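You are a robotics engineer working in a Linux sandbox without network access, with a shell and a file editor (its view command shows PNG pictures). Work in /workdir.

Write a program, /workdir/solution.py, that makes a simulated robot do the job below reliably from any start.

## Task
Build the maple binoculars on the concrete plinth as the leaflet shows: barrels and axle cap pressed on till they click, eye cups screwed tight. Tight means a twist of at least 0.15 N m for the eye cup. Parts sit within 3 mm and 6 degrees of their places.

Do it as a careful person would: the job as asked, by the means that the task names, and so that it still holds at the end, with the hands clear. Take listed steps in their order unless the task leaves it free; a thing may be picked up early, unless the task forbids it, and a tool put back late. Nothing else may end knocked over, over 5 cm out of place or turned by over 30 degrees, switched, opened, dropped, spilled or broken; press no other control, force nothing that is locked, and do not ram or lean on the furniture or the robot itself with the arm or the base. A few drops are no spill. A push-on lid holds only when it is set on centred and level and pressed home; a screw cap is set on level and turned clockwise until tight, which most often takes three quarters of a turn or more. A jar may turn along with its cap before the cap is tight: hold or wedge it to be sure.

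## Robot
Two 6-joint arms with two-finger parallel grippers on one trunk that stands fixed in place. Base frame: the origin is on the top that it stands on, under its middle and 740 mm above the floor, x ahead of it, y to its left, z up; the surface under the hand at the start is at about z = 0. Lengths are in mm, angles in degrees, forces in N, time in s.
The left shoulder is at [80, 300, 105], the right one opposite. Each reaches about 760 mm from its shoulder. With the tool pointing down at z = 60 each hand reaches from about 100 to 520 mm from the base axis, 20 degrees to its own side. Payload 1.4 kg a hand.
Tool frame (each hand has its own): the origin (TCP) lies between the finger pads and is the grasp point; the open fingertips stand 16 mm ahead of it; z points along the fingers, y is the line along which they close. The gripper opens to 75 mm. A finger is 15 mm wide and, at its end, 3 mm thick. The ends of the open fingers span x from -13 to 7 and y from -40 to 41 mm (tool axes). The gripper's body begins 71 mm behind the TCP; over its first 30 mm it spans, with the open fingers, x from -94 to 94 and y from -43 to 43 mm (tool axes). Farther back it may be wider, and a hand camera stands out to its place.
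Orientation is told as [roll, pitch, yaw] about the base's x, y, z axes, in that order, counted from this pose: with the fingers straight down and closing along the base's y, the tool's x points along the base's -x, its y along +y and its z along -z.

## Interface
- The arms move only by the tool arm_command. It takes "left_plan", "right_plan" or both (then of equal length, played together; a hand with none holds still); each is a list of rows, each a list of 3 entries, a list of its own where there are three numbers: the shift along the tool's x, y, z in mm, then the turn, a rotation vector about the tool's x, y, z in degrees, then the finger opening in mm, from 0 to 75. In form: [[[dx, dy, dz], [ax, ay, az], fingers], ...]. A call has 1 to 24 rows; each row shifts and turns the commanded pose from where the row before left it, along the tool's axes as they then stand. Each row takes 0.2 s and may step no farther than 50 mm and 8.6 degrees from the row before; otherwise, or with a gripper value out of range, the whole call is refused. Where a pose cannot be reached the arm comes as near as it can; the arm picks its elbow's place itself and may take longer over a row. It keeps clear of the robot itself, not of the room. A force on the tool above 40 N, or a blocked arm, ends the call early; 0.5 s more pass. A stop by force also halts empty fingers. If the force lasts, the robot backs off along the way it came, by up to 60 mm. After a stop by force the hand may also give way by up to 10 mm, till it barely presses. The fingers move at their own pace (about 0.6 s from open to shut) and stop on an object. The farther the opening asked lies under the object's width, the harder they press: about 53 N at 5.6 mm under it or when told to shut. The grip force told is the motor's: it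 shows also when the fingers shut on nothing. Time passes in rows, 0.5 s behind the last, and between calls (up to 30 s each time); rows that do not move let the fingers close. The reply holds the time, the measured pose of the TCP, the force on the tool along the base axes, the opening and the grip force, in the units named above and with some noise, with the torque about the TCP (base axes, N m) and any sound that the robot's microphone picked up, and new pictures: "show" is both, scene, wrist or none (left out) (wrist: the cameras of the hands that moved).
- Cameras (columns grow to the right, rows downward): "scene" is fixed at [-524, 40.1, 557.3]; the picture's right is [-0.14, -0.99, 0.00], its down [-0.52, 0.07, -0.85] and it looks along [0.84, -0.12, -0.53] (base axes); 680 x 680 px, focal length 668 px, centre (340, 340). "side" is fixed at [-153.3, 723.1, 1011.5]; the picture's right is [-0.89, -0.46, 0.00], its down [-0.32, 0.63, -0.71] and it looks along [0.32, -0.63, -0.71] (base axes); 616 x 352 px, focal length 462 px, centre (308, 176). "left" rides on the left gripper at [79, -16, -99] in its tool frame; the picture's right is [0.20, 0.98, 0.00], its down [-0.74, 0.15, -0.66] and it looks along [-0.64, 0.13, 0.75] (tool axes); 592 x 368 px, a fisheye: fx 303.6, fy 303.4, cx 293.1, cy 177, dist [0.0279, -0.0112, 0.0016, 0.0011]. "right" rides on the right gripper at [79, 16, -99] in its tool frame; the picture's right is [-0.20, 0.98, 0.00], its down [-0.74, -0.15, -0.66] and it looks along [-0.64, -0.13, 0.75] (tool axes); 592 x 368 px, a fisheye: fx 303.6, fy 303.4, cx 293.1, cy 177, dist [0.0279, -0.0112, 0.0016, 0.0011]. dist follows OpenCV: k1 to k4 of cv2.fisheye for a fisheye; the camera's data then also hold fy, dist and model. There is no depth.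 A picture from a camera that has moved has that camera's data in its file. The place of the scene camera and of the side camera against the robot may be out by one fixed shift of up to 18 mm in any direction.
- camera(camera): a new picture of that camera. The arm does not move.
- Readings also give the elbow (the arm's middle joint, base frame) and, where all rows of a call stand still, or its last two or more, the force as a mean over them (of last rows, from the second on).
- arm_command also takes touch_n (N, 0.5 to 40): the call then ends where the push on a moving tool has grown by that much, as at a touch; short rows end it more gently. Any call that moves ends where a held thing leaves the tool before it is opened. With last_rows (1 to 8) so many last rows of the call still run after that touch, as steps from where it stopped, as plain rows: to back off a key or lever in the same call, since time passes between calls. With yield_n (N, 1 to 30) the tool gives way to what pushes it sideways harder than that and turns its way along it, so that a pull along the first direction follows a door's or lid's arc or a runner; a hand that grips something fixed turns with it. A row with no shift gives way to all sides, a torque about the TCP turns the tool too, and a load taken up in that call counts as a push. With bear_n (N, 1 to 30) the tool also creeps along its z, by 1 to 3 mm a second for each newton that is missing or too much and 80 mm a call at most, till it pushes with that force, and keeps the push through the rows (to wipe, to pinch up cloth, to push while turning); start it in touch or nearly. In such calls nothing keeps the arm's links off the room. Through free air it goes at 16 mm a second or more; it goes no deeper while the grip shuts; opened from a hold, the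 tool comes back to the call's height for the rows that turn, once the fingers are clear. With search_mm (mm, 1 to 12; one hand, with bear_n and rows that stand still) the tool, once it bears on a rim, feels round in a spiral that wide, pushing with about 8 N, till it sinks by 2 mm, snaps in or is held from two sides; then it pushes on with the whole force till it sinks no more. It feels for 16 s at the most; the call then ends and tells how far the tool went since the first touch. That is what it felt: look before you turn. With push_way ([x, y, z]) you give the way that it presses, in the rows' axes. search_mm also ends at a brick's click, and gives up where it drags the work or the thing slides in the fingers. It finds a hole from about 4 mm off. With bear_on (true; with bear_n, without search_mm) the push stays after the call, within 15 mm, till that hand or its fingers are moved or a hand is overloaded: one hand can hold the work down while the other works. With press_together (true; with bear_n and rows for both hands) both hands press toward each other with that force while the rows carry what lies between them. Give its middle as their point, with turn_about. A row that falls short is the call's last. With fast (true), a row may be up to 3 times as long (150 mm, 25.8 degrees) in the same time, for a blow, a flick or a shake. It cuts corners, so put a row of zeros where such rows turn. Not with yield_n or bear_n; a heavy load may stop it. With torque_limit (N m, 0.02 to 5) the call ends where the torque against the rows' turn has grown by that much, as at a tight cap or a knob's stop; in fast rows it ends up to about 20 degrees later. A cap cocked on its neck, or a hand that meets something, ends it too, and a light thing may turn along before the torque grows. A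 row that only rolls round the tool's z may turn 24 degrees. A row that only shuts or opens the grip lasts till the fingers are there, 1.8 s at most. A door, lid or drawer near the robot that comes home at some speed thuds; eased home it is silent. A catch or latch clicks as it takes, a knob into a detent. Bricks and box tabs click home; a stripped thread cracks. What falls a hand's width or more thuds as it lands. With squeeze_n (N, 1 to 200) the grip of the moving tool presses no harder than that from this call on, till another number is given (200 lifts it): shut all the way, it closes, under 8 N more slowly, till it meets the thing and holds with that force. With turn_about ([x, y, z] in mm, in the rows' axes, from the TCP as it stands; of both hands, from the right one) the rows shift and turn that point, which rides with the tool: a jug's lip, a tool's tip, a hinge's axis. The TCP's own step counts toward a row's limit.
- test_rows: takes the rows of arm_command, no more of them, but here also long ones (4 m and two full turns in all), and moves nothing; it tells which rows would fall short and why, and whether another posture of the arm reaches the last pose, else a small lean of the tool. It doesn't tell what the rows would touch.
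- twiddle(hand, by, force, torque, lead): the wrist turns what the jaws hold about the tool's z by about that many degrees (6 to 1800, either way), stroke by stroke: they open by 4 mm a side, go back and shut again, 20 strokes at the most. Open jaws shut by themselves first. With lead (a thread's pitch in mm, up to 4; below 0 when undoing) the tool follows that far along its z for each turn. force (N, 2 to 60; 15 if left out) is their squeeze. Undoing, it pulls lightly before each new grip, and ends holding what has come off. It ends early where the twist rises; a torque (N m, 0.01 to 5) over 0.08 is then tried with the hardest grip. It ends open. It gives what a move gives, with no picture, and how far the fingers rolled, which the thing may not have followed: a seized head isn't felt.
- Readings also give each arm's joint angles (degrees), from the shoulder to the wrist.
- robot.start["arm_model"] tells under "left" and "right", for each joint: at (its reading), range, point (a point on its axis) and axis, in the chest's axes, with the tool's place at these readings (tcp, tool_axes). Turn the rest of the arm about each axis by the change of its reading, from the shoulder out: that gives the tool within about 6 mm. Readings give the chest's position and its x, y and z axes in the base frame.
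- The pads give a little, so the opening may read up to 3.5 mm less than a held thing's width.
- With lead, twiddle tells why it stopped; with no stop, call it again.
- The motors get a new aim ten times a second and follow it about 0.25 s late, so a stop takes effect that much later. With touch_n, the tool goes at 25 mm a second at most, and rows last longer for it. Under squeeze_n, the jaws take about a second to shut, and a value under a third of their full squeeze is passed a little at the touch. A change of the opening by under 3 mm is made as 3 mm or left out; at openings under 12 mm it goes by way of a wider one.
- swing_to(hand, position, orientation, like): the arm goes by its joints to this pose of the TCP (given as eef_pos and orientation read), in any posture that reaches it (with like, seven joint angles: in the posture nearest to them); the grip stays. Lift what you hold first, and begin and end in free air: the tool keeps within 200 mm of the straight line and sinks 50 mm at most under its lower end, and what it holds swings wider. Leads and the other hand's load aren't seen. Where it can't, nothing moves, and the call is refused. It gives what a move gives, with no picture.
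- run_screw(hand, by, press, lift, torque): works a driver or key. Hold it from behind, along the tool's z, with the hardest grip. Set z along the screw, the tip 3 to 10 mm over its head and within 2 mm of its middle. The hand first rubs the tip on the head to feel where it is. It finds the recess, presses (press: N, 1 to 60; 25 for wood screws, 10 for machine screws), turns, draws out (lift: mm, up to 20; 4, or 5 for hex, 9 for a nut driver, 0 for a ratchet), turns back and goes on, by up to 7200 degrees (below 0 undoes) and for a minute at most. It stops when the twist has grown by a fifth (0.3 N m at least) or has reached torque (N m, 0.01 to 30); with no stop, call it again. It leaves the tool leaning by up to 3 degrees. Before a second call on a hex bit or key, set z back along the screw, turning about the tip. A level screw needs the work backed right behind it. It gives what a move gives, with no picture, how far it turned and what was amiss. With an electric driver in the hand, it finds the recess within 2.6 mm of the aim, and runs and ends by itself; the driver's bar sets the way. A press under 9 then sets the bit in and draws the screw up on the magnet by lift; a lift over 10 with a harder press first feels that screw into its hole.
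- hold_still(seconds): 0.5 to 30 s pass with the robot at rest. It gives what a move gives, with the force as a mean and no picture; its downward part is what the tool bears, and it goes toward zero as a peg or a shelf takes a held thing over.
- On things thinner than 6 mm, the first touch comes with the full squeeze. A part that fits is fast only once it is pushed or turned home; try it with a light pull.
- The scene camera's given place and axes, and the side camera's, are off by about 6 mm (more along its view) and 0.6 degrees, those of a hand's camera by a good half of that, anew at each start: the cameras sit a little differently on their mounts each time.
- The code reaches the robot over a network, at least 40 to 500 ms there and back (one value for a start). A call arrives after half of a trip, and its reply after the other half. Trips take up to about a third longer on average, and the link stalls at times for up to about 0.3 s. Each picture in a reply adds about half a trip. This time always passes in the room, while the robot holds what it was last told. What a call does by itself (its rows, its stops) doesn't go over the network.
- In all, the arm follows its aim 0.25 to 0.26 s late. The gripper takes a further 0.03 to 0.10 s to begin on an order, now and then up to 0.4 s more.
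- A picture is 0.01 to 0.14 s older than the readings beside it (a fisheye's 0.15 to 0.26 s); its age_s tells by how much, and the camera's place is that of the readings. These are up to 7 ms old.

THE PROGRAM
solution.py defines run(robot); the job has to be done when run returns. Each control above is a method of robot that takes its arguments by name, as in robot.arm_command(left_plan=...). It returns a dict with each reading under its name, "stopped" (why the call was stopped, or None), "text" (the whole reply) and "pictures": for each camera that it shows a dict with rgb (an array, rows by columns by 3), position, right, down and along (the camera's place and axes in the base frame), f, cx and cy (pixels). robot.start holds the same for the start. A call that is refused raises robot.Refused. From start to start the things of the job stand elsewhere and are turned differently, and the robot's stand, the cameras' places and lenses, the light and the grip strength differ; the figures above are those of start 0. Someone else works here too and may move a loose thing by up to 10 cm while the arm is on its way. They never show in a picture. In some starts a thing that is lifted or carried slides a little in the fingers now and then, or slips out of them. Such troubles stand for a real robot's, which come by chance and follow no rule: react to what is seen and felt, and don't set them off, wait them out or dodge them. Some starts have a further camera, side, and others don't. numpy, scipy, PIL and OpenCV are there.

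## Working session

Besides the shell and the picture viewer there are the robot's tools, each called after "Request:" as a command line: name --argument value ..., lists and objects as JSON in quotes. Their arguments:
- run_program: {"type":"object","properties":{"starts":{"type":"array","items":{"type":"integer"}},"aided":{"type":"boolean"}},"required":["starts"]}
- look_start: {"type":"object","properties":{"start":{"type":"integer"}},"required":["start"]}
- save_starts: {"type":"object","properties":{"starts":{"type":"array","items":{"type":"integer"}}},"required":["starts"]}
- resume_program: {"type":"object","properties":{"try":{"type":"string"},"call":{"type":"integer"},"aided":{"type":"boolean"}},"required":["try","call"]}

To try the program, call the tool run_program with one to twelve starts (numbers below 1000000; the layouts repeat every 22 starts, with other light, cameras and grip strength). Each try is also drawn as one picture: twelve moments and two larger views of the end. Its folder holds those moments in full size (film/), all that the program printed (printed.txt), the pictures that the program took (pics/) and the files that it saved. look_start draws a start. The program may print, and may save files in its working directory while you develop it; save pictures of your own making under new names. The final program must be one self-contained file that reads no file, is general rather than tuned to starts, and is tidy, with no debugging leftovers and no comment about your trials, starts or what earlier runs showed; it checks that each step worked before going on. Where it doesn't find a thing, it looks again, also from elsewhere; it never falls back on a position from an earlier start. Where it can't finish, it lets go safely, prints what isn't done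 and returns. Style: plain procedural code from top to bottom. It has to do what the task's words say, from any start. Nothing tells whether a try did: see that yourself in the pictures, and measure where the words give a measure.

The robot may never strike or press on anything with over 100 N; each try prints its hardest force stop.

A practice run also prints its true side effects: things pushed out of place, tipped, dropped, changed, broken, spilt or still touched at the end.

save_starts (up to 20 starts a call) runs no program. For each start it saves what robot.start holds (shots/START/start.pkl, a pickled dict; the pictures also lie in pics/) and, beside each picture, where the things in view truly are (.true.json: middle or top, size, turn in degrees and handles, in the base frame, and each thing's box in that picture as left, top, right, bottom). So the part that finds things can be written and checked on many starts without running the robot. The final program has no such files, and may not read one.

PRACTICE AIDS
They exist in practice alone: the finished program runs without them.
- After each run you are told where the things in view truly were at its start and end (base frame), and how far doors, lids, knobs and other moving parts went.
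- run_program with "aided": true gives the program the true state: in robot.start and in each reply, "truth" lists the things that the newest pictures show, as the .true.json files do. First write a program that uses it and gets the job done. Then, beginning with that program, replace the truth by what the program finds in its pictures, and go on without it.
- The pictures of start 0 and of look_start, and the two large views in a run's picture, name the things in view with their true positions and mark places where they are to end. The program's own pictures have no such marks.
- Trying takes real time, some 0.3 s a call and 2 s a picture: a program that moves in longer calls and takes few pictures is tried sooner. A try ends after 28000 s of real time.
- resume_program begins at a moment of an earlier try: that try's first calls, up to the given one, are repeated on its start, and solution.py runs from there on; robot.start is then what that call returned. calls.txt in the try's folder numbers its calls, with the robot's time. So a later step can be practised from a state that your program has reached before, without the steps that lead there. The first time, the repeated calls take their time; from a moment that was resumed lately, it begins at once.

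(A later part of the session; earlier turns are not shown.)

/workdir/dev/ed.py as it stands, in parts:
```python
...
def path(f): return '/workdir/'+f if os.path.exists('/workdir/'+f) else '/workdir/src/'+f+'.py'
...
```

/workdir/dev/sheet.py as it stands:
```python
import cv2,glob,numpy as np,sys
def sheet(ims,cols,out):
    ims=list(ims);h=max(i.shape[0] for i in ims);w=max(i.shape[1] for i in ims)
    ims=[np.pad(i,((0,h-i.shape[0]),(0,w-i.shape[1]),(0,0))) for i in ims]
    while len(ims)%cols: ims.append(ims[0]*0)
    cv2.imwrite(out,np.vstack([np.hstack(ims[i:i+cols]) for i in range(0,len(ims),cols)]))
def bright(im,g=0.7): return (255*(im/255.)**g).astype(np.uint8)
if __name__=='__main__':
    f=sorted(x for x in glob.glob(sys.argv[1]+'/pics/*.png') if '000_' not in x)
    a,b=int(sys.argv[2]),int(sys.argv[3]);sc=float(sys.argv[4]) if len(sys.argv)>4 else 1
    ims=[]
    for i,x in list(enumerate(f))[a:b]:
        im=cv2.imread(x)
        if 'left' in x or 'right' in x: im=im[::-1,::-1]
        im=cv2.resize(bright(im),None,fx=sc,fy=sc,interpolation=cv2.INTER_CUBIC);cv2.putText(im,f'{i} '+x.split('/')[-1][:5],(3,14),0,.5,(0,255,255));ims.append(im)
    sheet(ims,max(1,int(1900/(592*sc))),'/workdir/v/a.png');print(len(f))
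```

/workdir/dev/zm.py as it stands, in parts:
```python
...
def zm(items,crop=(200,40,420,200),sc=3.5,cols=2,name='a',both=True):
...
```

```bash
cd /workdir; cat /tmp/d4.py; cat /tmp/q.py; cat dev/dv.py; grep -v "stops so far" runs/033_start29/log.txt | awk '/=== 11/{p=1} p' | cut -c1-220 | head -230
```

```text
import pickle,glob,sys
for run in sys.argv[1:]:
  last=None
  for f in sorted(glob.glob(f'/workdir/runs/{run}/ov/*.pkl')):
    t=pickle.load(open(f,'rb'))['truth'] or []
    s=' '.join('%s %s %.0f'%(x['name'].split()[-1][:4],[int(c) for c in x['centre'][:2]],x['yaw']) for x in t if x['name'] in('prism housing','concrete plinth','axle bridge','eyepiece yoke'))
    if s!=last: print(run,f[-8:-4],s)
    last=s
import sys;sys.path.insert(0,'/workdir/dev')
from dv import *
def rows(run,a,b,arm='right'):
    for n,name,kw,r in log(run):
        if a<=n<=b and name!='camera': print(n,name[:5],len(kw.get(arm+'_plan',[])),r[arm+'_eef_pos'],r[arm+'_orientation'],'F',r[arm+'_force'],'T',r[arm+'_wrist_torque'],'q',np.delete(r[arm+'_joint angles'],2),r[arm+'_gripper_width'],r.get('heard') or '',str(r['stopped'] or '')[:50],[k for k in r if 'reach' in k or 'lean' in k] or '')
def tr(run,n,*names):
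    t=pickle.load(open('/workdir/runs/%s/ov/%04d.pkl'%(run,n),'rb'))['truth']
    print(n,[(x['name'],x['centre'],x['yaw'],x['tilt']) for x in t if any(k in x['name'] for k in names)])
import sys,pickle,time,json,glob;sys.path.insert(0,'/workdir/dev')
import numpy as np,cv2
from sheet import sheet,bright
np.set_printoptions(precision=2,suppress=True,linewidth=200)
def overlay(S,view,rgb,sc=1.5,crop=None,parts=None):
    im=cv2.resize(bright(rgb[...,::-1]),None,fx=sc,fy=sc,interpolation=cv2.INTER_CUBIC)
    for p in (parts or S.job.parts):
        if p.holder not in (None,view.arm) or not S.in_picture(view,p): continue
        A=S.seen_pose(view,p);P,_=S.visible_edges(view,p,A)
        for u in (S.project(view,S.apply(A,P))+.5)*sc-.5:
            im[min(int(u[1]+.5),im.shape[0]-1),min(int(u[0]+.5),im.shape[1]-1)]=(0,255,255) if p.number in view.seen else (255,0,255)
    for c in cv2.findContours(view.hand,cv2.RETR_LIST,cv2.CHAIN_APPROX_SIMPLE)[0]: cv2.polylines(im,[(c*sc).astype(np.int32)],True,(255,128,0))
    if crop: im=im[int(crop[1]*sc):int(crop[3]*sc),int(crop[0]*sc):int(crop[2]*sc)]
    return np.ascontiguousarray(im[::-1,::-1])
PAL=np.array([(60,140,60),(150,150,150),(200,230,230),(110,190,240),(30,60,130),(0,0,255),(255,80,0),(0,220,255),(160,120,60),(0,0,0)],np.uint8)
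def cmap(view): return np.ascontiguousarray(PAL[view.colours][::-1,::-1])
def things(s):
    th={}
    for f in sorted(glob.glob(f'/workdir/shots/{s%22}/pics/*.true.json')):
        for t in json.load(open(f))['things']: th[(t['name'],tuple(t['centre']))]=t
    return list(th.values())
def log(run):
    out=[];f=open(f'/workdir/runs/{run}/log.pkl','rb')
    try:
        while True: out.append(pickle.load(f))
    except EOFError: return out
def recs(f):
    out=[];f=open(f,'rb')
    try:
        while True: out.append(pickle.load(f))
    except EOFError: return out
def show(run,nums,cols=2,crop=None,sc=1,name='a'):
    ims=[]
    for n in nums:
        im=cv2.imread(f'/workdir/runs/{run}/ov/{n:04d}.jpg')
        if crop: im=im[crop[1]:crop[3],crop[0]:crop[2]].copy();cv2.putText(im,str(n),(3,14),0,.5,(0,255,255))
        ims.append(cv2.resize(im,None,fx=sc,fy=sc,interpolation=cv2.INTER_CUBIC))
    sheet(ims,cols,f'/workdir/v/{name}.png')
[435] carry_out === 11 dioptre ring cpu 30 real 802
[435]  pick left dioptre ring16 at [459.  76.] slant 0 w 26 cost 8.5 tilt 44 q [-39.  36.  87.  38. -40. -62.] -> [423. 168. 153.] slant 0 q [-20.  -1. 104.  33.  -2.  -2.]
[437]   look l 18  bar0:86 yok1:72 hou2:99 hoo6:62 bar7:82 hoo9:59 hou10:86 bri11:95
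[439]   look l 18  bar0:88 hoo6:87 bar7:93 hoo9:94 pli13:93 rin16:93
[440]   settle 0 steps [ 0.75  0.05  0.12  0.13 -0.17  0.03] -> [ 0.75  0.05  0.12  0.13 -0.17  0.03] 0.6
[442]   look l 18  bar0:86 hoo6:95 bar7:88 hoo9:89 pli13:87 rin16:84
[443]  pick -> width 24.1 in hand off plan [ 0.04 -1.19  0.35  0.28 -0.03 -0.36]
[443]  put_on dioptre ring
[445]   look l 18 HELD 88% step [ 0.13 -0.09 -0.01  0.    0.56  0.  ] yok1:100 hou2:84 bri11:77 rin16:89
[447]   look l 18 HELD 86% step [ 0.23 -0.11 -0.2   0.34  0.33 -0.32] yok1:100 hou2:85 hou10:82 bri11:70 rin14:54 rin16:86
[448]   settle 0 steps [ 0.17  0.19 -0.42  0.19  0.21 -0.03] -> [ 0.17  0.19 -0.42  0.19  0.21 -0.03] 0.5
[448]   engage dioptre ring
[449]     look l 18 HELD 86% step [ 0.12 -0.15 -0.15  0.29 -0.05 -0.28] yok1:100 hou2:83 hou10:83 rin14:66 rin16:86
[450]     settle 1 steps [ 0.15  0.22 -1.08 -0.04 -0.29  0.02] -> [-0.09  0.   -0.33 -0.28 -0.33  0.24] 0.5
[451]     look l 18 HELD 77% step [-0.11 -0.41  0.2   0.73 -0.04 -0.7 ] yok1:61 hou2:73 hou10:72 rin16:77
[453]     settle 2 steps [ 0.73  0.11  0.84 -0.58 -0.52  0.46] -> [-0.36 -1.91  0.61 -0.8  -0.36  0.47] 6.3
[454]     look l 18 HELD 91% step [ 0.19 -0.13 -0.29  0.15  0.21 -0.14] yok1:96 hou2:89 hou10:71 rin14:55 rin16:92
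[456]     settle 2 steps [-0.58 -0.39 -0.81 -0.5  -0.13  0.49] -> [-0.26  0.06  0.09 -0.17 -0.42  0.06] 0.8
[457]     look l 18 HELD 73% step [-0.1  -0.43  0.15  0.78 -0.22 -0.76] yok1:100 hou2:91 hou10:67 rin14:60 rin16:74
[457]    line_up -> PECK want [ 0.11 -0.06] got [ 0.18 -0.04] yaw 0.00 0.00
[458]    dip -> al/ac [-0.03 -0.61] over-top 0.7 over-seat 35.5 tilt [ 0.41 -0.2 ] yaw 0.0 F [-2.0, -0.5, -0.8] w 24.1 
[459]    dip -> al/ac [-0.83 -0.55] over-top 4.2 over-seat 39.1 tilt [-0.23  0.01] yaw 0.0 F [1.4, -0.5, 0.4] w 24.1 
[460]     look l 18 HELD 90% step [ 0.16 -0.01 -0.17  0.02  0.32 -0.02] yok1:100 hou2:85 hou10:77 rin14:74 rin16:91
[461]     settle 1 steps [-0.98  0.14 -1.32 -0.12 -0.11  0.09] -> [ 0.21 -0.12 -0.56 -0.09 -0.44 -0.05] 0.5
[462]     look l 18 HELD 74% step [-0.06 -0.38  0.11  0.66 -0.15 -0.64] yok1:100 hou2:88 hou10:77 rin14:63 rin16:75
[462]    line_up -> PECK want [-1.14 -0.02] got [-0.99  0.21] yaw 0.00 0.00
[463]    dip -> al/ac [-0.9  -1.74] over-top 0.8 over-seat 35.6 tilt [ 0.55 -0.1 ] yaw 0.0 F [-0.9, 1.2, 1.3] w 24.1 
[464]    dip -> al/ac [-1.41 -1.27] over-top 3.4 over-seat 38.2 tilt [0.12 0.08] yaw 0.0 F [0.0, 0.4, -2.3] w 24.1 
[465]     look l 18 HELD 73% step [ 0.34  0.19  0.43 -0.12  3.    0.15] SLID yok1:100 hou2:91 hou10:81 rin14:73 rin16:73
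[467]     settle 2 steps [ 1.75 -0.55  0.51 -1.29 -3.27 -0.06] -> [-0.06 -0.26 -0.76 -1.94 -2.55  0.88] 1.3
[468]     look l 18 HELD 96% step [-0.08 -0.14 -0.74  0.05 -2.5  -0.07] SLID yok1:100 hou2:90 hou10:85 rin14:67 rin16:96
[470]     settle 2 steps [-0.69 -0.63 -0.75 -1.12 -0.3   0.8 ] -> [-0.25  0.24  0.16  0.02 -0.86 -0.58] 1.1
[471]     look l 18 HELD 80% step [ 0.   -0.55 -0.05  0.8  -0.42 -0.79] yok1:100 hou2:86 hou10:86 rin14:63 rin16:81
[473]     settle 2 steps [-0.01  0.72 -0.28  0.11 -0.88 -0.52] -> [ 0.13  0.84 -0.26 -1.02 -0.53  0.93] 2.8
[474]     look l 18 HELD 91% step [ 0.24 -0.12 -0.51  0.04 -0.42 -0.04] yok1:57 hou2:72 hou10:81 rin16:92
[476]     settle 2 steps [ 0.63 -0.6   1.   -1.32 -0.74  0.91] -> [ 0.31 -0.8  -2.21 -0.13 -0.48 -0.37] 2.3
[477]     look l 18 HELD 86% step [ 0.34 -0.11 -0.4   0.03  0.26 -0.02] yok1:100 hou2:81 hou10:79 rin14:61 rin16:87
[478]     settle 1 steps [-0.14  0.63 -3.16  0.16 -0.28 -0.35] -> [ 0.18  0.02 -1.37 -0.3  -0.54 -0.01] 0.7
[479]     look l 18 HELD 92% step [ 0.2  -0.11 -0.28 -0.04  0.16  0.04] yok1:60 hou2:76 hou10:69 rin14:59 rin16:92
[480]     settle 1 steps [ 0.62  0.22 -1.2  -0.44 -0.61  0.07] -> [ 0.21 -0.04  0.22 -0.78 -0.72  0.36] 0.9
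[481]     look l 18 HELD 83% step [ 0.08 -0.02  0.08 -0.05  0.46  0.06] yok1:96 hou2:92 hou10:70 rin14:62 rin16:84
[481]    line_up -> PECK want [1.   0.01] got [1.1  0.25] yaw 0.00 0.00
[482]    dip -> al/ac [ 0.82 -0.49] over-top 0.8 over-seat 35.7 tilt [ 0.69 -0.67] yaw 0.0 F [-0.9, 1.1, -0.1] w 24.1 
[483]    dip -> al/ac [ 0.03 -0.39] over-top 6.5 over-seat 41.4 tilt [-0.26 -0.4 ] yaw 0.0 F [2.4, -0.9, 1.6] w 24.1 
[484]     look l 18 HELD 87% step [ 0.15  0.01 -0.12 -0.05  0.05  0.05] hou2:63 hou10:68 rin16:87
[486]     settle 2 steps [-1.86  0.18 -1.21 -0.71 -0.36  0.51] -> [-0.27 -0.04 -0.2  -0.59 -0.83  0.23] 1.0
[487]     look l 18 HELD 90% step [ 0.06 -0.18 -0.16  0.19 -0.39 -0.19] yok1:100 hou2:86 hou10:81 rin14:73 rin16:91
[488]     settle 1 steps [-0.34 -0.16 -1.47 -0.37 -0.71  0.02] -> [-0.08 -0.06 -0.58 -0.3  -0.93 -0.12] 0.7
[489]     look l 18 HELD 89% step [ 0.02 -0.16 -0.09  0.11 -0.35 -0.11] yok1:100 hou2:83 hou10:89 rin14:63 rin16:90
[491]     settle 2 steps [-0.42 -0.05 -1.13 -0.21 -0.8  -0.11] -> [ 0.11 -0.06  0.78 -0.22 -1.24 -0.27] 1.0
[492]     look l 18 HELD 80% step [ 0.13  0.06  0.12 -0.17  0.73  0.18] yok1:59 hou2:69 hou10:74 rin16:81
[494]     settle 2 steps [ 1.02  0.08  1.9  -0.5  -1.37 -0.08] -> [-0.83  0.3  -0.02 -0.62 -0.69  0.28] 2.9
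[495]     look l 18 HELD 90% step [ 0.02 -0.13 -0.1   0.08 -0.41 -0.08] yok1:54 hou2:69 hou10:80 rin16:91
[497]     settle 2 steps [-0.99  0.25  0.29 -0.64 -0.8   0.25] -> [ 0.93 -0.38  1.58 -0.76 -1.31  0.18] 4.3
[498]     look l 18 HELD 80% step [-0.01 -0.16  0.14  0.26  0.19 -0.26] yok1:57 hou2:76 hou10:77 rin16:80
[500]     settle 2 steps [ 0.59 -0.29  0.98 -0.74 -1.22  0.19] -> [-0.02  0.05 -0.27 -0.55 -0.94  0.12] 0.4
[501]     look l 18 HELD 77% step [ 0.16  0.14  0.45 -0.14  1.98  0.16] yok1:54 hou2:72 hou10:78 rin16:77
[501]    line_up -> PECK want [-1.94 -0.13] got [-1.98 -0.16] yaw 0.00 0.00
[502]    dip -> al/ac [-1.5  -0.78] over-top 0.2 over-seat 35.1 tilt [ 1.08 -0.44] yaw 0.0 F [0.2, 0.2, 0.9] w 23.8 
[503]    dip -> al/ac [-2.72  1.24] over-top 4.9 over-seat 39.8 tilt [ 0.34 -0.19] yaw 0.0 F [3.3, -1.4, 2.0] w 23.8 
[504]     look l 18 HELD 92% step [ 0.25 -0.07 -0.29  0.03  0.17 -0.03] yok1:100 hou2:83 hou10:82 rin14:65 rin16:92
[506]     settle 2 steps [ 1.25 -0.74 -2.42 -0.22 -0.57 -0.09] -> [-0.6  -0.19  2.63 -1.16 -0.94  0.81] 1.6
[507]     look l 18 HELD 78% step [ 0.25  0.07  0.25 -0.1   1.66  0.11] yok1:69 hou2:76 hou10:71 rin16:78
[509]     settle 2 steps [-0.21 -0.88  2.66 -1.31 -0.99  0.85] -> [ 0.28  0.09 -6.05 -0.38  0.35  0.49] 4.2
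[510]     look l 18 HELD 87% step [ 0.33 -0.13 -0.3   0.34  0.13 -0.33] yok1:100 hou2:88 hou10:67 rin14:66 rin16:87
[512]     settle 2 steps [-0.78 -0.25 -5.99 -0.3   0.39  0.28] -> [-0.08 -0.   -0.69 -0.27 -0.71 -0.14] 0.8
[513]     look l 18 HELD 88% step [ 0.   -0.21 -0.05  0.22 -0.58 -0.22] yok1:57 hou2:65 hou10:80 rin16:88
[515]     settle 2 steps [ 1.16  0.01  0.07 -0.4  -0.88 -0.02] -> [-0.45  0.13 -0.92 -0.59 -0.39  0.33] 2.2
[516]     look l 18 HELD 87% step [ 0.11  0.03 -0.03 -0.11  0.1   0.11] yok1:100 hou2:91 hou10:81 rin14:67 rin16:87
[518]     settle 2 steps [-1.39  0.05 -1.81 -0.41 -0.26  0.21] -> [ 0.54 -0.44 -0.56 -1.03 -0.6   0.81] 1.9
[519]     look l 18 HELD 97% step [ 0.2  -0.05 -0.43 -0.1  -0.41  0.1 ] yok1:51 hou2:71 hou10:77 rin16:97
[520]     settle 1 steps [ 0.71 -1.05  0.55 -1.29 -0.67  0.86] -> [ 0.28 -0.02  0.09 -0.64 -0.68  0.23] 1.0
[521]     look l 18 HELD 93% step [ 0.19 -0.08 -0.2  -0.03  0.2   0.03] yok1:64 hou2:69 hou10:76 rin14:51 rin16:93
[521]    line_up -> PECK want [-0.61 -0.39] got [-0.55 -0.51] yaw 0.00 0.00
[522]    dip -> al/ac [-0.13 -1.32] over-top 0.4 over-seat 35.3 tilt [ 0.73 -0.49] yaw 0.0 F [1.2, 0.4, 2.1] w 23.8 
[523]    dip -> al/ac [-0.87  0.71] over-top 5.1 over-seat 40.1 tilt [-0.   -0.25] yaw 0.0 F [1.0, -0.9, 1.6] w 23.8 
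[524]     look l 18 HELD 92% step [ 0.21 -0.04 -0.19  0.03  0.21 -0.03] yok1:100 hou2:87 hou10:88 rin14:58 rin16:93
[526]     settle 2 steps [ 0.01  0.98 -2.56 -0.24 -0.34  0.05] -> [ 0.54 -0.37 -0.48 -1.71 -0.41  1.5 ] 1.9
[527]     look l 18 HELD 92% step [ 0.13 -0.04 -0.29 -0.13 -0.6   0.13] yok1:74 hou2:78 hou10:69 rin16:92
[528]     settle 1 steps [-0.16 -0.68 -0.22 -1.88 -0.47  1.58] -> [ 0.01 -0.15 -0.21 -1.48 -0.6   1.15] 0.6
[529]     look l 18 HELD 98% step [ 0.16 -0.12 -0.33  0.09 -0.29 -0.09] yok1:60 hou2:74 hou10:80 rin16:98
[531]     settle 2 steps [-0.74 -0.11  0.03 -1.52 -0.56  1.15] -> [ 0.14 -0.03  0.54 -1.32 -0.85  0.85] 1.0
[532]     look l 18 HELD 73% step [ 0.22  0.22  0.51 -0.16  2.44  0.18] hou2:74 hou10:86 rin16:74
[532]    line_up -> PECK want [-0.22  0.66] got [-0.38  0.6 ] yaw 0.00 0.00
[533]    dip -> al/ac [0.15 0.98] over-top 0.2 over-seat 35.1 tilt [ 0.92 -1.21] yaw 0.0 F [0.6, 0.3, 0.9] w 23.8 
[534]    dip -> al/ac [-1.01  1.67] over-top 3.6 over-seat 38.4 tilt [ 0.38 -1.02] yaw 0.0 F [0.7, 0.4, -0.1] w 23.8 
[535]     look l 18 HELD 95% step [ 0.21 -0.03 -0.29 -0.06  0.08  0.06] yok1:66 hou2:82 hou10:75 rin14:53 rin16:95
[537]     settle 2 steps [-2.18  0.09 -1.05 -1.09 -0.5   0.75] -> [-0.28  0.34 -0.75 -1.3  -0.74  1.14] 1.9
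[538]     look l 18 HELD 70% step [ 0.25 -0.16 -0.75 -0.09 -0.99  0.08] yok1:100 hou2:90 hou10:59 rin14:56 rin16:70
[540]     settle 2 steps [-0.37 -0.79 -0.69 -1.38 -0.74  0.96] -> [-0.25  0.03 -0.51 -0.36 -1.15 -0.26] 1.2
[541]     look l 18 HELD 79% step [ 0.15  0.16  0.58 -0.12  2.22  0.14] yok1:76 hou2:80 hou10:79 rin14:67 rin16:79
[542]     settle 1 steps [-0.14  0.66  0.25 -0.44 -1.26 -0.17] -> [-0.29  0.14  0.25 -0.84 -1.14  0.25] 0.9
[543]     look l 18 HELD 74% step [ 0.03 -0.05  0.09 -0.05  0.36  0.05] yok1:64 hou2:85 hou10:81 rin16:75
[545]     settle 2 steps [ 0.31  0.1   0.24 -0.83 -1.19  0.32] -> [-0.12  0.07 -0.01 -0.93 -1.05  0.46] 0.6
[546]     look l 18 HELD 76% step [-0.03 -0.38  0.04  0.46 -0.05 -0.45] yok1:65 hou2:89 hou10:77 rin16:76
[547]     settle 1 steps [-0.61  0.12 -0.1  -0.93 -1.02  0.43] -> [-0.18  0.17  0.15 -0.82 -1.15  0.28] 0.8
[548]     look l 18 HELD 76% step [ 0.03 -0.07  0.12  0.01  0.46 -0.01] yok1:73 hou2:87 hou10:82 rin14:54 rin16:76
[548]    line_up -> PECK want [-2.34  0.44] got [-2.46  0.29] yaw 0.00 0.00
[549]    dip -> al/ac [-1.57 -0.33] over-top -4.1 over-seat 30.7 tilt [ 1.9  -0.81] yaw 0.0 F [1.4, -0.6, -0.1] w 23.8 
[549]   engage -> al/ac [-1.57 -0.33] over-top -4.1 over-seat 30.7 tilt [ 1.9  -0.81] yaw 0.0 F [1.4, -0.6, -0.1] w 23.8
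[550]   slide_home -> al/ac [-2.71  0.51] over-top -35.0 over-seat -0.2 tilt [0.06 0.22] yaw 0.0 F [2.2, -0.4, 1.2] w 23.8 
[553]    look l 18  yok1:95 hou2:94 hou10:72 rin14:56 rin16:91
[553]   find_on_guides -> 0.91 [-0.36  0.39 -0.38  0.  ]
[553] carry_out -> PLACED dioptre ring [-0.36  0.39 -0.38  0.  ] slant 0.2
[553] carry_out === 12 axle cap cpu 35 real 1005
[553]  pick right axle cap17 at [577. -50.] slant 0 w 16 cost 11.3 tilt 44 q [ 20.  44.  75.  25. -27. -31.] -> [390. 172. 167.] slant 0 q [ 52.  42.  41.  55. -14. -14.]
[556]   look r 18  bar0:99 yok1:82 hou2:95 hoo6:93 bar7:94 hou10:75 bri11:92 rin16:91
[558]   look r 18  yok1:97 hou2:95 hoo6:89 bar7:86 bri11:89 rin16:100 cap17:96
[560]   settle 1 steps [ 1.89  0.61  0.48  0.14 -0.38 -0.09] -> [ 0.   -0.03 -0.53 -0.01  0.16 -0.16] 0.6
[562]   look r 18  hou2:99 hoo6:91 bar7:90 cap17:100
[563]  pick -> width 14.3 in hand off plan [ 0.58 -1.42  0.2   0.14  0.16  0.09]
[563]  put_on axle cap
[565]   look r 18 HELD 97% step [-0.09 -0.07  0.34 -0.24  1.35  0.23] yok1:88 hou2:95 hou10:98 bri11:86 rin16:93 cap17:97
[567]   look r 18 HELD 94% step [ 0.15 -0.21  0.03 -0.06  1.44  0.06] yok1:91 hou2:90 bar7:77 hou10:96 bri11:91 rin16:93 cap17:94
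[577]   settle 9 steps [ 2.98  1.1   4.73  0.64 -0.38 -0.13] -> [ 1.09  0.35  5.38  0.06 -0.05  1.68] 2.8
[577]   engage axle cap
[578]     look r 18 HELD 91% step [-0.06 -0.18  0.29  0.25  1.53 -0.25] yok1:89 hou2:91 bar7:84 hou10:91 bri11:89 rin16:95 cap17:91
[580]     settle 2 steps [-0.45  0.04  5.09  0.35 -0.3   1.74] -> [ 0.59  0.64  4.1   0.07 -0.19  1.56] 4.8
[581]     look r 18 HELD 85% step [-0.03 -0.18  0.24  0.28  1.67 -0.27] yok1:89 hou2:88 bar7:87 hou10:90 bri11:85 rin16:89 cap17:86
[583]     settle 2 steps [ 0.14  0.89  3.59  0.16 -0.04  1.6 ] -> [ 0.59  0.9   3.64 -0.31 -0.04  1.88] 5.1
[584]     look r 18 HELD 91% step [ 0.21 -0.14  1.19 -0.69  9.73  0.67] SLID yok1:94 hou2:90 bar7:86 hou10:90 bri11:88 rin16:92 cap17:92
[586]     settle 2 steps [ 0.24  0.2   4.74  7.28 -5.21  1.83] -> [-0.17 -0.15  8.65  7.16 -5.03  1.76] 4.9
[587]     look r 18 HELD 84% step [-0.37 -0.03  0.61  0.88 -0.98 -1.12] yok1:90 hou2:93 bar7:92 hou10:89 bri11:89 rin16:95 cap17:85
[589]     settle 2 steps [-0.14 -0.18  8.42  7.13 -4.97  1.67] -> [ 0.75  0.67  4.73  6.06 -5.07  2.31] 5.8
[590]     look r 18 HELD 89% step [-0.65 -0.12  0.91  0.31 -0.94 -0.38] yok1:93 hou2:94 bar7:86 hou10:95 bri11:91 rin16:93 cap17:90
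[592]     settle 2 steps [ 0.88  0.07  4.22  5.95 -5.09  2.32] -> [ 0.37  0.43  2.69  5.8  -4.35  1.87] 3.6
[593]     look r 18 HELD 89% step [-0.57 -0.1   0.81  0.17 -0.7  -0.21] yok1:92 hou2:96 bar7:93 hou10:90 bri11:89 rin16:87 cap17:90
[595]     settle 2 steps [ 0.5   0.54  4.36  5.99 -4.5   1.91] -> [ 0.47  0.66  3.51  5.69 -4.18  1.83] 4.6
[596]     look r 18 HELD 83% step [-0.33 -0.24  0.51  0.67 -1.12 -0.84] yok1:94 hou2:92 bar7:95 hou10:91 bri11:87 rin16:93 cap17:83
[598]     settle 2 steps [ 0.57  0.67  3.28  5.72 -4.14  1.86] -> [ 1.25  1.81  4.03  5.73 -4.06  1.79] 9.0
[599]     look r 18 HELD 90% step [-0.32 -0.21  0.51  0.5  -1.15 -0.62] yok1:92 hou2:93 bar7:95 hou10:95 bri11:85 rin16:89 cap17:91
[601]     settle 2 steps [ 1.33  1.86  4.21  5.78 -4.03  1.75] -> [ 1.17  1.63  3.81  5.3  -3.7   1.74] 8.3
[601]    line_up -> PECK want [-0.02 -0.  ] got [-2.52  0.04] yaw 0.00 0.00
[602]    dip -> al/ac [-2.11  1.33] over-top -1.8 over-seat 5.4 tilt [6.19 0.06] yaw 0.0 F [1.6, 1.9, 0.8] w 14.3 
[603]    dip -> al/ac [-2.12  0.87] over-top -1.7 over-seat 5.4 tilt [6.19 0.04] yaw 0.0 F [3.3, 3.9, 3.4] w 14.3 
[607]    press_home -> al/ac [-2.1   0.89] over-top -1.9 over-seat 5.2 tilt [6.21 0.04] yaw 0.0 F [0.0, -0.8, -0.4] w 14.3 
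[608]    dip -> al/ac [-3.22 -0.23] over-top 4.0 over-seat 11.1 tilt [ 5.62 -0.01] yaw 0.0 F [-0.7, -0.5, -1.8] w 14.3 
[609]     look r 18 HELD 87% step [-0.36 -0.05  0.64  0.26 -2.08 -0.29] yok1:93 hou2:87 bar7:91 hou10:95 bri11:87 rin16:92 cap17:87
[611]     settle 2 steps [ 1.9   2.07 -1.95  4.79 -3.37  1.71] -> [-0.49 -0.65 -1.46  4.36 -2.7   1.45] 3.5
[612]     look r 18 HELD 90% step [-0.18 -0.25  0.35  0.67 -2.15 -0.8 ] yok1:91 hou2:95 hou10:95 bri11:89 rin16:90 cap17:90
[614]     settle 2 steps [-0.12 -0.13 -0.93  4.52 -2.74  1.41] -> [-0.1  -0.11 -0.91  4.53 -2.74  1.42] 1.7
[615]     look r 18 HELD 91% step [-0.1  -0.24  0.26  0.68 -1.8  -0.84] yok1:91 hou2:93 hou10:98 bri11:90 rin16:94 cap17:92
[617]     settle 2 steps [-0.02 -0.15 -0.92  4.53 -2.73  1.38] -> [ 0.68  0.9   3.08  4.94 -3.02  1.39] 5.2
[618]     look r 18 HELD 86% step [-0.53 -0.04  0.78 -0.08 -1.13  0.13] yok1:91 hou2:92 bar7:94 hou10:93 bri11:88 rin16:95 cap17:86
[620]     settle 2 steps [ 0.64  0.82  3.07  5.   -2.99  1.3 ] -> [ 0.22  0.35  1.59  4.8  -2.75  1.23] 2.5
[621]     look r 18 HELD 86% step [-0.57 -0.05  0.89  0.11 -1.87 -0.11] yok1:93 hou2:88 bar7:94 hou10:97 bri11:89 rin16:94 cap17:86
[623]     settle 2 steps [ 0.25  0.36  2.67  4.84 -2.87  1.22] -> [ 0.39  0.53  0.64  4.59 -2.7   1.22] 2.8
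[624]     look r 18 HELD 85% step [-0.38 -0.2   0.64  0.45 -1.45 -0.55] yok1:95 hou2:90 bar7:94 hou10:97 bri11:93 rin16:89 cap17:86
[626]     settle 2 steps [ 0.66  0.82  2.01  4.77 -2.79  1.22] -> [ 0.5   0.94  2.06  4.86 -2.65  1.09] 4.5
[627]     look r 18 HELD 91% step [-0.21 -0.24  0.36  0.37 -1.74 -0.43] yok1:92 hou2:92 bar7:94 hou10:93 bri11:92 rin16:92 cap17:92
[629]     settle 2 steps [ 0.52  0.91  1.86  4.77 -2.67  1.09] -> [-0.23 -1.39 -0.85  4.78 -1.19 -0.  ] 5.0
[630]     look r 18 HELD 90% step [-0.56 -0.27  0.91  0.63 -2.23 -0.76] yok1:90 hou2:93 hou10:93 bri11:93 rin16:95 cap17:90
[632]     settle 2 steps [-1.85 -0.23 -0.27  4.91 -1.27  0.23] -> [ 0.17  0.04  2.24  4.55 -2.73  1.37] 2.1
[632]    line_up -> PECK want [0.26 0.07] got [-0.15  0.21] yaw 0.00 0.00
[633]    dip -> al/ac [-0.62  0.53] over-top -2.4 over-seat 4.8 tilt [5.25 0.32] yaw 0.0 F [-0.2, -1.8, -1.6] w 14.3 
[634]    dip -> al/ac [-0.61  0.23] over-top -2.3 over-seat 4.9 tilt [5.25 0.31] yaw 0.0 F [2.0, 1.4, 2.5] w 14.3 
[636]    press_home -> al/ac [0.52 0.74] over-top -10.0 over-seat -2.9 tilt [6.09 0.41] yaw 0.0 F [-0.1, -3.1, -0.8] w 14.3 True
[636]   engage -> al/ac [0.52 0.74] over-top -10.0 over-seat -2.9 tilt [6.09 0.41] yaw 0.0 F [-0.1, -3.1, -0.8] w 14.3
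[639]    look r 18  yok1:93 hou2:89 hou10:97 bri11:85 rin16:94 cap17:84
[639]   find_on_guides -> 0.84 [ 0.13  0.01 -0.48  0.  ]
[639] carry_out -> PLACED axle cap [ 0.13  0.01 -0.48  0.  ] slant 0.3
[639] carry_out === 13 long eyepiece cpu 38 real 1225
[639]  pick left long eyepiece15 at [606. 508.] slant 1 w 24 cost 7.3 tilt 36 q [20. 57. 49. 39.  3.  4.] -> [359. 177. 153.] slant 0 q [-24.  -6. 103.  49.  -6. -10.]
[644]   look l 18  
[646]   look l 18  eye15:98
[657]   settle 10 steps [-4.61 -3.38 -7.18 -0.23  1.3  -0.46] -> [-2.92 -2.69 -6.35  0.13  1.32 -0.08] 7.8
[657] PRINT Trying again: the hand does not get round the long eyepiece.
[658] carry_out === 13 long eyepiece cpu 39 real 1245
[658]  pick left long eyepiece15 at [607. 508.] slant 1 w 24 cost 8.8 tilt 44 q [25. 54. 57. 33. 27. 31.] -> [359. 177. 153.] slant 0 q [-28. -13. 112.  40. -17. -19.]
[660]   look l 18  
[662]   look l 18  eye15:84
[667]   settle 4 steps [-2.84 -4.26 -3.42  0.06  0.73 -0.61] -> [-0.85 -0.63 -0.34  0.03 -0.31  0.27] 0.9
[669]   look l 18  eye15:81
[670]  pick -> width 22.8 in hand off plan [ 2.02 -1.23  0.27  0.21  0.92 -0.6 ]
[670]  put_on long eyepiece
[673]   look l 18 HELD 87% step [ 0.56 -0.04 -0.55 -0.28 -0.37  0.27] yok1:91 hou2:77 hou10:80 rin14:70 eye15:87 rin16:94 cap17:71
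[675]   look l 18 HELD 82% step [ 0.49 -0.07 -0.55 -0.12 -0.13  0.12] yok1:90 hou2:85 hou10:71 rin14:79 eye15:83 rin16:91 cap17:80
[678]   settle 2 steps [-2.69 -0.32 -0.21 -0.12  0.52 -0.36] -> [-0.11 -0.87 -0.6  -0.08  0.24 -0.21] 0.7
[678]   engage long eyepiece
[679]     look l 18 HELD 72% step [ 0.59 -0.24 -0.67  0.31  0.23 -0.31] yok1:88 hou2:79 hou10:85 bri11:80 rin14:56 eye15:72 rin16:90 cap17:62
[681]     settle 2 steps [-0.7  -0.19 -2.27 -0.29 -0.23 -0.18] -> [-0.69  0.23 -0.28 -0.4  -0.62 -0.1 ] 2.6
[682]     look l 18 HELD 80% step [ 1.4  -0.54 -1.97  0.33  1.28 -0.33] yok1:89 hou2:77 hou10:86 bri11:71 rin14:78 eye15:81 rin16:87
[684]     settle 2 steps [-1.    0.18 -0.19 -0.42 -0.62 -0.08] -> [-0.63  0.52  0.07 -0.1  -0.73 -0.45] 2.6
[685]     look l 18 HELD 82% step [ 1.46 -0.6  -1.99  0.49  1.29 -0.49] yok1:92 hou2:86 bar7:64 hou10:85 bri11:68 rin14:69 eye15:83 rin16:89
[686]     settle 1 steps [-0.77  0.23  0.21 -0.11 -0.77 -0.49] -> [-0.39  0.1   0.45 -0.11 -0.87 -0.54] 1.0
[687]     look l 18 HELD 80% step [ 1.43 -0.61 -1.93  0.51  1.22 -0.51] yok1:92 hou2:89 bar7:71 hou10:78 bri11:68 rin14:64 eye15:80 rin16:89
[689]     settle 2 steps [-0.72  0.25  0.15 -0.11 -0.77 -0.54] -> [-0.43  0.21 -1.04  0.06 -0.59 -0.61] 2.4
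[690]     look l 18 HELD 75% step [ 1.27 -0.55 -1.7   0.36  0.57 -0.37] yok1:90 hou2:82 hou10:78 bri11:72 rin14:75 eye15:75 rin16:92
[692]     settle 2 steps [-0.6   0.1  -0.95  0.09 -0.61 -0.63] -> [-0.75  0.38 -0.37  0.18 -0.7  -0.77] 3.0
[693]     look l 18 HELD 81% step [ 1.69 -0.69 -2.38  0.48  1.3  -0.49] yok1:95 hou2:77 hou10:83 bri11:72 rin14:79 eye15:81 rin16:93
[695]     settle 2 steps [-0.71  0.31 -0.54  0.23 -0.67 -0.83] -> [-0.7   0.51 -0.54  0.37 -0.68 -0.97] 3.2
[696]     look l 18 HELD 77% step [ 1.59 -0.67 -2.19  0.45  1.12 -0.46] yok1:93 hou2:83 hou10:83 bri11:70 rin14:85 eye15:77 rin16:89
[698]     settle 2 steps [-0.27  0.33 -0.65  0.35 -0.74 -1.  ] -> [ 0.09  0.03 -0.42  0.22 -0.82 -0.93] 0.4
[699]     look l 18 HELD 72% step [ 1.45 -0.64 -1.99  0.46  0.96 -0.46] yok1:93 hou2:81 hou10:82 bri11:70 rin14:77 eye15:72 rin16:93
[701]     settle 2 steps [-0.33  0.18 -0.69  0.25 -0.73 -0.93] -> [-0.49  0.25 -0.13  0.21 -0.82 -0.94] 1.9
[701]    line_up -> PECK want [0.07 0.02] got [ 0.55 -0.3 ] yaw 0.00 0.00
[702]    dip -> al/ac [ 1.38 -0.4 ] over-top -3.3 over-seat 31.8 tilt [ 1.33 -0.33] yaw 0.0 F [-0.3, -1.7, 0.6] w 22.8 
[702]   engage -> al/ac [ 1.38 -0.4 ] over-top -3.3 over-seat 31.8 tilt [ 1.33 -0.33] yaw 0.0 F [-0.3, -1.7, 0.6] w 22.8
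[703]   slide_home -> al/ac [ 2.02 -0.47] over-top -34.5 over-seat 0.7 tilt [-0.45  0.38] yaw 0.0 F [-2.0, 0.7, -0.8] w 22.8 
[706]    look l 18  yok1:75 hou2:80 hou10:90 bri11:68 rin14:100 eye15:89 rin16:97 cap17:66
[706]   find_on_guides -> 0.89 [ 0.16 -0.04  0.53  0.  ]
[706] carry_out -> PLACED long eyepiece [ 0.16 -0.04  0.53  0.  ] slant 0.3
[706] carry_out === 14 short eyepiece cpu 40 real 1309
[706]  pick right short eyepiece8 at [ 442. -254.] slant 0 w 24 cost 14.5 tilt 49 q [ -9.  13. 123.  22. -45. -59.] -> [423. 168. 165.] slant 0 q [57. 40. 48. 46. 18. 17.]
[709]   look r 18  bar0:98 yok1:84 hou2:76 hoo6:90 bar7:96 eye8:95 hoo9:99 hou10:94 bri11:92 rin14:63 eye15:93
[711]   look r 18  bar0:92 yok1:86 hou2:90 hoo6:98 bar7:93 eye8:90 hoo9:94 hou10:93 bri11:90 rin14:58
[716]   settle 4 steps [ 0.93  0.59 -2.64 -0.09 -0.12 -0.1 ] -> [ 1.29 -0.27  0.43  0.24 -0.19 -0.14] 1.0
[718]   look r 18  bar0:93 yok1:75 hou2:98 hoo6:59 bar7:94 eye8:84 hoo9:58 hou10:93 bri11:93
[719]  pick -> width 22.4 in hand off plan [-0.3  -1.32 -0.81 -0.12 -0.58  0.45]
[719]  put_on short eyepiece
[722]   look r 18 HELD 75% step [ 0.93 -0.03 -0.69  0.36  1.38 -0.41] yok1:84 hou2:82 eye8:76 hou10:82 eye15:93 rin16:91 cap17:95
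[724]   look r 18 HELD 76% step [ 0.76  0.05 -0.49  0.38  0.98 -0.44] yok1:94 hou2:86 eye8:76 hou10:90 rin14:56 eye15:96 rin16:84 cap17:84
[731]   settle 6 steps [ 1.78 -0.08  0.54  0.22 -0.01 -0.15] -> [-1.16 -0.13  2.76 -0.48  0.33  0.74] 1.8
[731]   engage short eyepiece
[732]     look r 18 HELD 74% step [ 0.78 -0.05 -0.63  0.72  1.51 -0.82] yok1:76 hou2:88 eye8:74 hou10:86 eye15:100 rin16:90 cap17:99
[734]     settle 2 steps [-1.81 -1.02  1.78 -0.22  0.24  0.77] -> [-0.32 -2.56  1.85 -0.35  0.29  0.69] 7.6
[735]     look r 18 HELD 74% step [ 1.06  0.06 -0.97  0.2   1.34 -0.23] yok1:80 hou2:90 eye8:74 hou10:93 rin14:51 eye15:100 rin16:88 cap17:93
[737]     settle 2 steps [-1.32 -1.45  1.62 -0.4   0.22  0.83] -> [ 0.09  0.15  1.38 -0.62  0.12  1.01] 1.3
[738]     look r 18 HELD 64% step [ 1.48 -0.89 -1.58  0.69  1.39 -0.78] SLID yok1:80 hou2:83 eye8:64 hou10:90 rin14:57 eye15:99 rin16:85 cap17:86
[740]     settle 2 steps [ 1.21  2.08  2.32  1.22 -0.28  1.06] -> [ 0.21  0.32  2.41  0.64 -0.07  1.18] 2.6
[741]     look r 18 HELD 77% step [ 0.99  0.46 -1.37  0.2   0.34 -0.23] hou2:81 eye8:77 hou10:98 eye15:96 rin16:86 cap17:91
[743]     settle 2 steps [-0.16  0.71  2.31  0.58 -0.28  1.23] -> [ 1.1   1.2   3.08  0.11 -0.7   1.76] 6.8
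[744]     look r 18 HELD 68% step [ 1.09  0.48 -1.7   0.96  0.5  -1.13] yok1:83 hou2:88 eye8:68 hou10:98 rin14:63 eye15:97 rin16:90 cap17:92
[746]     settle 2 steps [ 1.01  0.77  2.28  0.04 -0.44  1.74] -> [ 0.26  0.35  1.67  0.05 -0.07  1.46] 2.3
[747]     look r 18 HELD 60% step [ 0.92  0.6  -1.78 -0.23  2.3   0.31] yok1:74 hou2:93 eye8:60 hou10:97 rin14:53 eye15:96 rin16:87 cap17:85
[749]     settle 2 steps [ 0.83  0.63  1.67  0.12 -0.17  1.4 ] -> [0.25 0.42 0.03 0.08 0.21 1.14] 1.6
[750]     look r 18 HELD 62% step [ 1.03  0.75 -1.87 -0.58  2.3   0.73] SLID yok1:73 hou2:90 eye8:63 hou10:92 rin14:54 eye15:100 rin16:88 cap17:80
[752]     settle 2 steps [ 2.25  1.17  0.76  1.   -2.19  1.13] -> [ 0.52  0.88  0.04  1.61 -1.13  0.1 ] 3.3
[753]     look r 18 HELD 69% step [ 1.32  0.22 -1.92  0.3  -1.62 -0.36] yok1:76 hou2:88 eye8:70 hou10:98 eye15:100 rin16:95 cap17:91
[755]     settle 2 steps [ 0.44  1.33  0.29  1.66 -1.1   0.09] -> [ 0.3   0.44 -0.23  1.25 -1.21  0.34] 1.7
```

```bash
cd /workdir; grep -v "stops so far" runs/033_start29/log.txt | awk '/=== 14/{p=1} p' | grep -v "settle\|  look" | cut -c1-200 | head -80; cat dev/zm.py; python3 -c "
import sys;sys.path.insert(0,'dev')
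from zm import *
zm([('033_start29',n) for n in (442,449,548,718,732,753)],crop=(200,90,400,260),sc=3,cols=3)"
```

```text
[706] carry_out === 14 short eyepiece cpu 40 real 1309
[706]  pick right short eyepiece8 at [ 442. -254.] slant 0 w 24 cost 14.5 tilt 49 q [ -9.  13. 123.  22. -45. -59.] -> [423. 168. 165.] slant 0 q [57. 40. 48. 46. 18. 17.]
[719]  pick -> width 22.4 in hand off plan [-0.3  -1.32 -0.81 -0.12 -0.58  0.45]
[719]  put_on short eyepiece
[731]   engage short eyepiece
[755]    line_up -> PECK want [-0.03  0.09] got [-0.5  -0.08] yaw 0.00 0.00
[756]    dip -> al/ac [-0.05  1.57] over-top 2.1 over-seat 25.0 tilt [1.27 0.18] yaw 0.0 F [5.2, 8.2, 8.8] w 22.0 
[757]    dip -> al/ac [1.25 1.56] over-top 2.0 over-seat 24.9 tilt [0.94 0.05] yaw 0.0 F [3.7, 6.8, 2.7] w 22.0 
[772]    line_up -> PECK want [ 0.67 -0.01] got [0.95 0.04] yaw 0.00 0.00
[773]    dip -> al/ac [1.39 0.06] over-top 0.8 over-seat 23.5 tilt [0.29 1.05] yaw 0.0 F [4.9, 7.5, 6.7] w 22.0 
[774]    dip -> al/ac [ 1.06 -0.05] over-top 0.6 over-seat 23.3 tilt [0.35 1.06] yaw 0.0 F [2.4, 2.5, 0.3] w 22.0 
[786]    line_up -> PECK want [-1.42  0.01] got [-1.13  0.2 ] yaw 0.00 0.00
[787]    dip -> al/ac [-0.78 -0.07] over-top 2.2 over-seat 24.9 tilt [0.36 0.87] yaw 0.0 F [-2.3, -4.4, -1.6] w 22.0 
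[788]    dip -> al/ac [-1.78 -0.  ] over-top 2.7 over-seat 25.4 tilt [0.34 0.78] yaw 0.0 F [-0.8, -0.6, -1.3] w 22.0 
[806]    line_up -> PECK want [-3.19  0.04] got [-3.53  0.13] yaw 0.00 0.00
[807]    dip -> al/ac [-3.07 -0.17] over-top 2.2 over-seat 24.8 tilt [-1.7  1.3] yaw 0.0 F [3.4, 4.9, 5.4] w 22.0 
[808]    dip -> al/ac [-2.78 -2.71] over-top 4.8 over-seat 27.3 tilt [-1.91  1.26] yaw 0.0 F [4.5, 6.1, 3.8] w 22.0 
[811]    line_up -> PECK want [-2.14  0.04] got [-2.08  0.17] yaw 0.00 0.00
[812]    dip -> al/ac [-2.37  0.98] over-top 1.1 over-seat 23.6 tilt [-1.67  1.71] yaw 0.0 F [1.0, 1.7, 2.2] w 22.0 
[813]    dip -> al/ac [-2.36  0.67] over-top 1.6 over-seat 24.1 tilt [-1.72  1.69] yaw 0.0 F [1.5, 2.4, 0.0] w 22.0 
[820]    line_up -> PECK want [-4.87  0.02] got [-4.91  0.07] yaw 0.00 0.00
[821]    dip -> al/ac [-4.46  0.16] over-top 1.1 over-seat 23.6 tilt [-1.25  1.27] yaw 0.0 F [-2.1, -4.2, -2.3] w 22.0 
[822]    dip -> al/ac [-4.19 -0.75] over-top 3.3 over-seat 25.8 tilt [-1.46  1.13] yaw 0.0 F [4.5, 6.2, 4.4] w 22.0 
[828]    line_up -> PECK want [ 0.1  -0.44] got [ 0.04 -0.46] yaw 0.00 0.00
[829]    dip -> al/ac [-0.68 -0.83] over-top 0.2 over-seat 22.7 tilt [-2.12  1.46] yaw 0.0 F [-0.9, -2.2, 0.1] w 22.0 
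[830]    dip -> al/ac [-0.44 -0.7 ] over-top 0.9 over-seat 23.4 tilt [-2.22  1.42] yaw 0.0 F [3.9, 5.6, 5.1] w 22.0 
[831]    dip -> al/ac [-1.79 -1.16] over-top 3.3 over-seat 25.8 tilt [-2.36  1.38] yaw 0.0 F [1.3, 1.8, 1.2] w 22.0 
[841]    line_up -> PECK want [-2.01 -0.36] got [-2.13 -0.46] yaw 0.00 0.00
[842]    dip -> al/ac [-0.42  0.25] over-top 1.2 over-seat 23.7 tilt [-2.25  1.01] yaw 0.0 F [-3.9, -5.3, -4.6] w 22.0 
[843]    dip -> al/ac [-2.18 -0.4 ] over-top 3.4 over-seat 25.9 tilt [-2.29  1.  ] yaw 0.0 F [4.3, 7.3, 5.2] w 22.0 
[847]    line_up -> PECK want [-2.4   1.37] got [-2.49  1.23] yaw 0.00 0.00
[848]    dip -> al/ac [-3.45 -0.59] over-top 0.6 over-seat 23.1 tilt [-1.72 -0.19] yaw 0.0 F [-1.6, -1.7, -0.8] w 22.0 
[849]    dip -> al/ac [-3.55 -1.55] over-top 0.8 over-seat 23.3 tilt [-1.67 -0.16] yaw 0.0 F [5.5, 7.9, 4.7] w 22.0 
[868]    line_up -> PECK want [0.43 0.58] got [0.11 0.59] yaw 0.00 0.00
[869]    dip -> al/ac [-0.33  0.45] over-top 1.8 over-seat 24.4 tilt [-1.97 -0.17] yaw 0.0 F [3.4, 3.7, 3.7] w 22.0 
[870]    dip -> al/ac [-0.02 -0.53] over-top 2.3 over-seat 24.9 tilt [-1.99 -0.24] yaw 0.0 F [4.9, 6.9, 3.6] w 22.0 
[874]    line_up -> PECK want [ 1.18 -0.83] got [ 1.33 -0.79] yaw 0.00 0.00
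[875]    dip -> al/ac [ 1.52 -0.71] over-top 2.5 over-seat 25.0 tilt [-2.52  1.15] yaw 0.0 F [1.9, 4.2, 3.4] w 21.3 
[876]    dip -> al/ac [ 0.54 -1.07] over-top 4.5 over-seat 27.1 tilt [-2.65  1.1 ] yaw 0.0 F [0.2, 1.6, 1.1] w 21.3 
[892]    line_up -> PECK want [ 2.41 -0.28] got [ 2.17 -0.41] yaw 0.00 0.00
[893]    dip -> al/ac [ 2.42 -0.52] over-top 0.6 over-seat 23.2 tilt [-2.59  1.1 ] yaw 0.0 F [1.1, 1.9, 2.5] w 21.3 
[894]    dip -> al/ac [1.61 0.72] over-top 2.6 over-seat 25.2 tilt [-2.74  1.01] yaw 0.0 F [3.5, 6.9, 3.5] w 21.3 
[901]    line_up -> PECK want [-1.2  -0.74] got [-1.04 -0.7 ] yaw 0.00 0.00
[902]    dip -> al/ac [-1.65 -1.4 ] over-top 2.1 over-seat 24.7 tilt [-2.09  0.65] yaw 0.0 F [-0.5, -0.3, 0.3] w 21.3 
[903]    dip -> al/ac [-2.9  -0.31] over-top 7.1 over-seat 29.7 tilt [-2.52  0.45] yaw 0.0 F [4.6, 6.9, 3.8] w 21.0 
[918]    line_up -> PECK want [-3.05  0.05] got [-3.39  0.03] yaw 0.00 0.00
[919]    dip -> al/ac [-2.55 -1.15] over-top 1.3 over-seat 23.9 tilt [-1.81 -0.04] yaw 0.0 F [1.4, 2.3, 3.4] w 21.0 
[920]    dip -> al/ac [-2.5  -2.02] over-top 2.3 over-seat 24.9 tilt [-1.85 -0.04] yaw 0.0 F [2.8, 6.3, 3.5] w 21.0 
[929]    line_up -> PECK want [1.79 0.57] got [1.71 0.62] yaw 0.00 0.00
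[930]    dip -> al/ac [1.62 0.76] over-top 1.7 over-seat 24.3 tilt [-2.82  0.88] yaw 0.0 F [0.7, 1.9, 2.7] w 21.0 
[931]    dip -> al/ac [ 2.01 -0.64] over-top 2.2 over-seat 24.8 tilt [-2.86  0.89] yaw 0.0 F [2.0, 1.8, 0.0] w 21.0 
[940]    line_up -> PECK want [-4.14 -1.4 ] got [-4.16 -1.49] yaw 0.00 0.00
[941]    dip -> al/ac [-4.06 -2.65] over-top 0.8 over-seat 23.3 tilt [-1.62  1.37] yaw 0.0 F [2.0, 2.8, 3.2] w 21.0 
[942]    dip -> al/ac [-5.31 -4.11] over-top 4.2 over-seat 26.8 tilt [-1.87  1.39] yaw 0.0 F [2.0, 1.7, 1.1] w 21.0 
[942] PRINT Trying again: the short eyepiece does not go on.
[944] look r 18 HELD 81% step [ 0.21 -0.05 -0.22 -0.04  0.61  0.05] hou2:76 eye8:81 hou10:81 rin16:93 cap17:82
[944] set_aside 
[953] carry_out === 14 short eyepiece cpu 50 real 1841
[953]  move_nearer short eyepiece
[953]   pick left short eyepiece8 at [134.  11.] slant 90 w 24 cost 18.3 tilt -16 q [-62.  34.  90.  70.   9. -31.] -> [164. 616.   6.] slant 28 q [ 54.   6. 130.  21. -42. -57.]
[970] PRINT Trying again: the hand does not get round the short eyepiece.
[971] carry_out === 14 short eyepiece cpu 50 real 1872
[971]  move_nearer short eyepiece
[971]   pick left short eyepiece8 at [134.  11.] slant 90 w 24 cost 20.4 tilt -15 q [-57.  29.  99.  61.  21. -23.] -> [164. 616.   6.] slant 28 q [ 85.  11. 124.  29.  44.  59.]
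[986] PRINT Trying again: the hand does not get round the short eyepiece.
[987] carry_out === 14 short eyepiece cpu 51 real 1895
[987]  move_nearer short eyepiece
[987]   pick left short eyepiece8 at [134.  11.] slant 90 w 24 cost 26.2 tilt -19 q [-51.  33.  99.  62.  35. -11.] -> [164. 616.   6.] slant 28 q [ 84.   8. 128.  22.  39.  38.]
[1002] PRINT Trying again: the hand does not get round the short eyepiece.
[1003] carry_out === 14 short eyepiece cpu 52 real 1920
[1003]  move_nearer short eyepiece
[1003]   pick left short eyepiece8 at [134.  11.] slant 90 w 24 cost 29.7 tilt -16 q [-62.  34.  90.  70.   9. -31.] -> [164. 616.   6.] slant 28 q [ 54.   6. 130.  21. -42. -57.]
[1018] PRINT Trying again: the hand does not get round the short eyepiece.
[1019] carry_out === 14 short eyepiece cpu 52 real 1948
[1019]  move_nearer short eyepiece
[1019]   pick left short eyepiece8 at [134.  11.] slant 90 w 24 cost 33.3 tilt -27 q [-56.  40.  86.  75.  25. -17.] -> [ 52. 632.   6.] slant 28 q [ 99.   8. 124.  30.  30.  45.]
[1034] PRINT Trying again: the hand does not get round the short eyepiece.
[1035] carry_out === 14 short eyepiece cpu 53 real 1974
[1035]  move_nearer short eyepiece
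[1035]   pick left short eyepiece8 at [134.  11.] slant 90 w 24 cost 37.4 tilt -14 q [-51.  27. 106.  53.  34. -15.] -> [164. 616.   6.] slant 28 q [ 86.   6. 133.  14.  44.  36.]
import sys;sys.path.insert(0,'/workdir/dev')
from dv import *
def raw(run,n): return cv2.imdecode(pickle.load(open(f'/workdir/runs/{run}/ov/{n:04d}.pkl','rb'))['png'],1)[...,::-1]
def zm(items,crop=(200,40,420,200),sc=3.5,cols=2,name='a',both=True):
    ims=[]
    for run,n in items:
        run=glob.glob('/workdir/runs/'+run+'*')[0].split('/')[-1]
        im=bright(np.ascontiguousarray(raw(run,n)))[::-1,::-1]
        im=cv2.resize(np.ascontiguousarray(im[crop[1]:crop[3],crop[0]:crop[2]]),None,fx=sc,fy=sc,interpolation=cv2.INTER_CUBIC);cv2.putText(im,f'{run} {n}',(3,14),0,.5,(0,255,255));ims.append(im)
        if both:
            o=cv2.imread(f'/workdir/runs/{run}/ov/{n:04d}.jpg');c=[int(v*1.5) for v in crop];ims.append(cv2.resize(o[c[1]:c[3],c[0]:c[2]],im.shape[1::-1],interpolation=cv2.INTER_CUBIC))
    sheet(ims,cols,f'/workdir/v/{name}.png')
```

```bash
cd /workdir; python3 -c "
import sys;sys.path.insert(0,'dev')
from zm import *
zm([('033_start29',n) for n in (449,548,718,732,753,820)],crop=(200,40,420,200),sc=2.0,cols=4)"
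```

```text
(no output)
```

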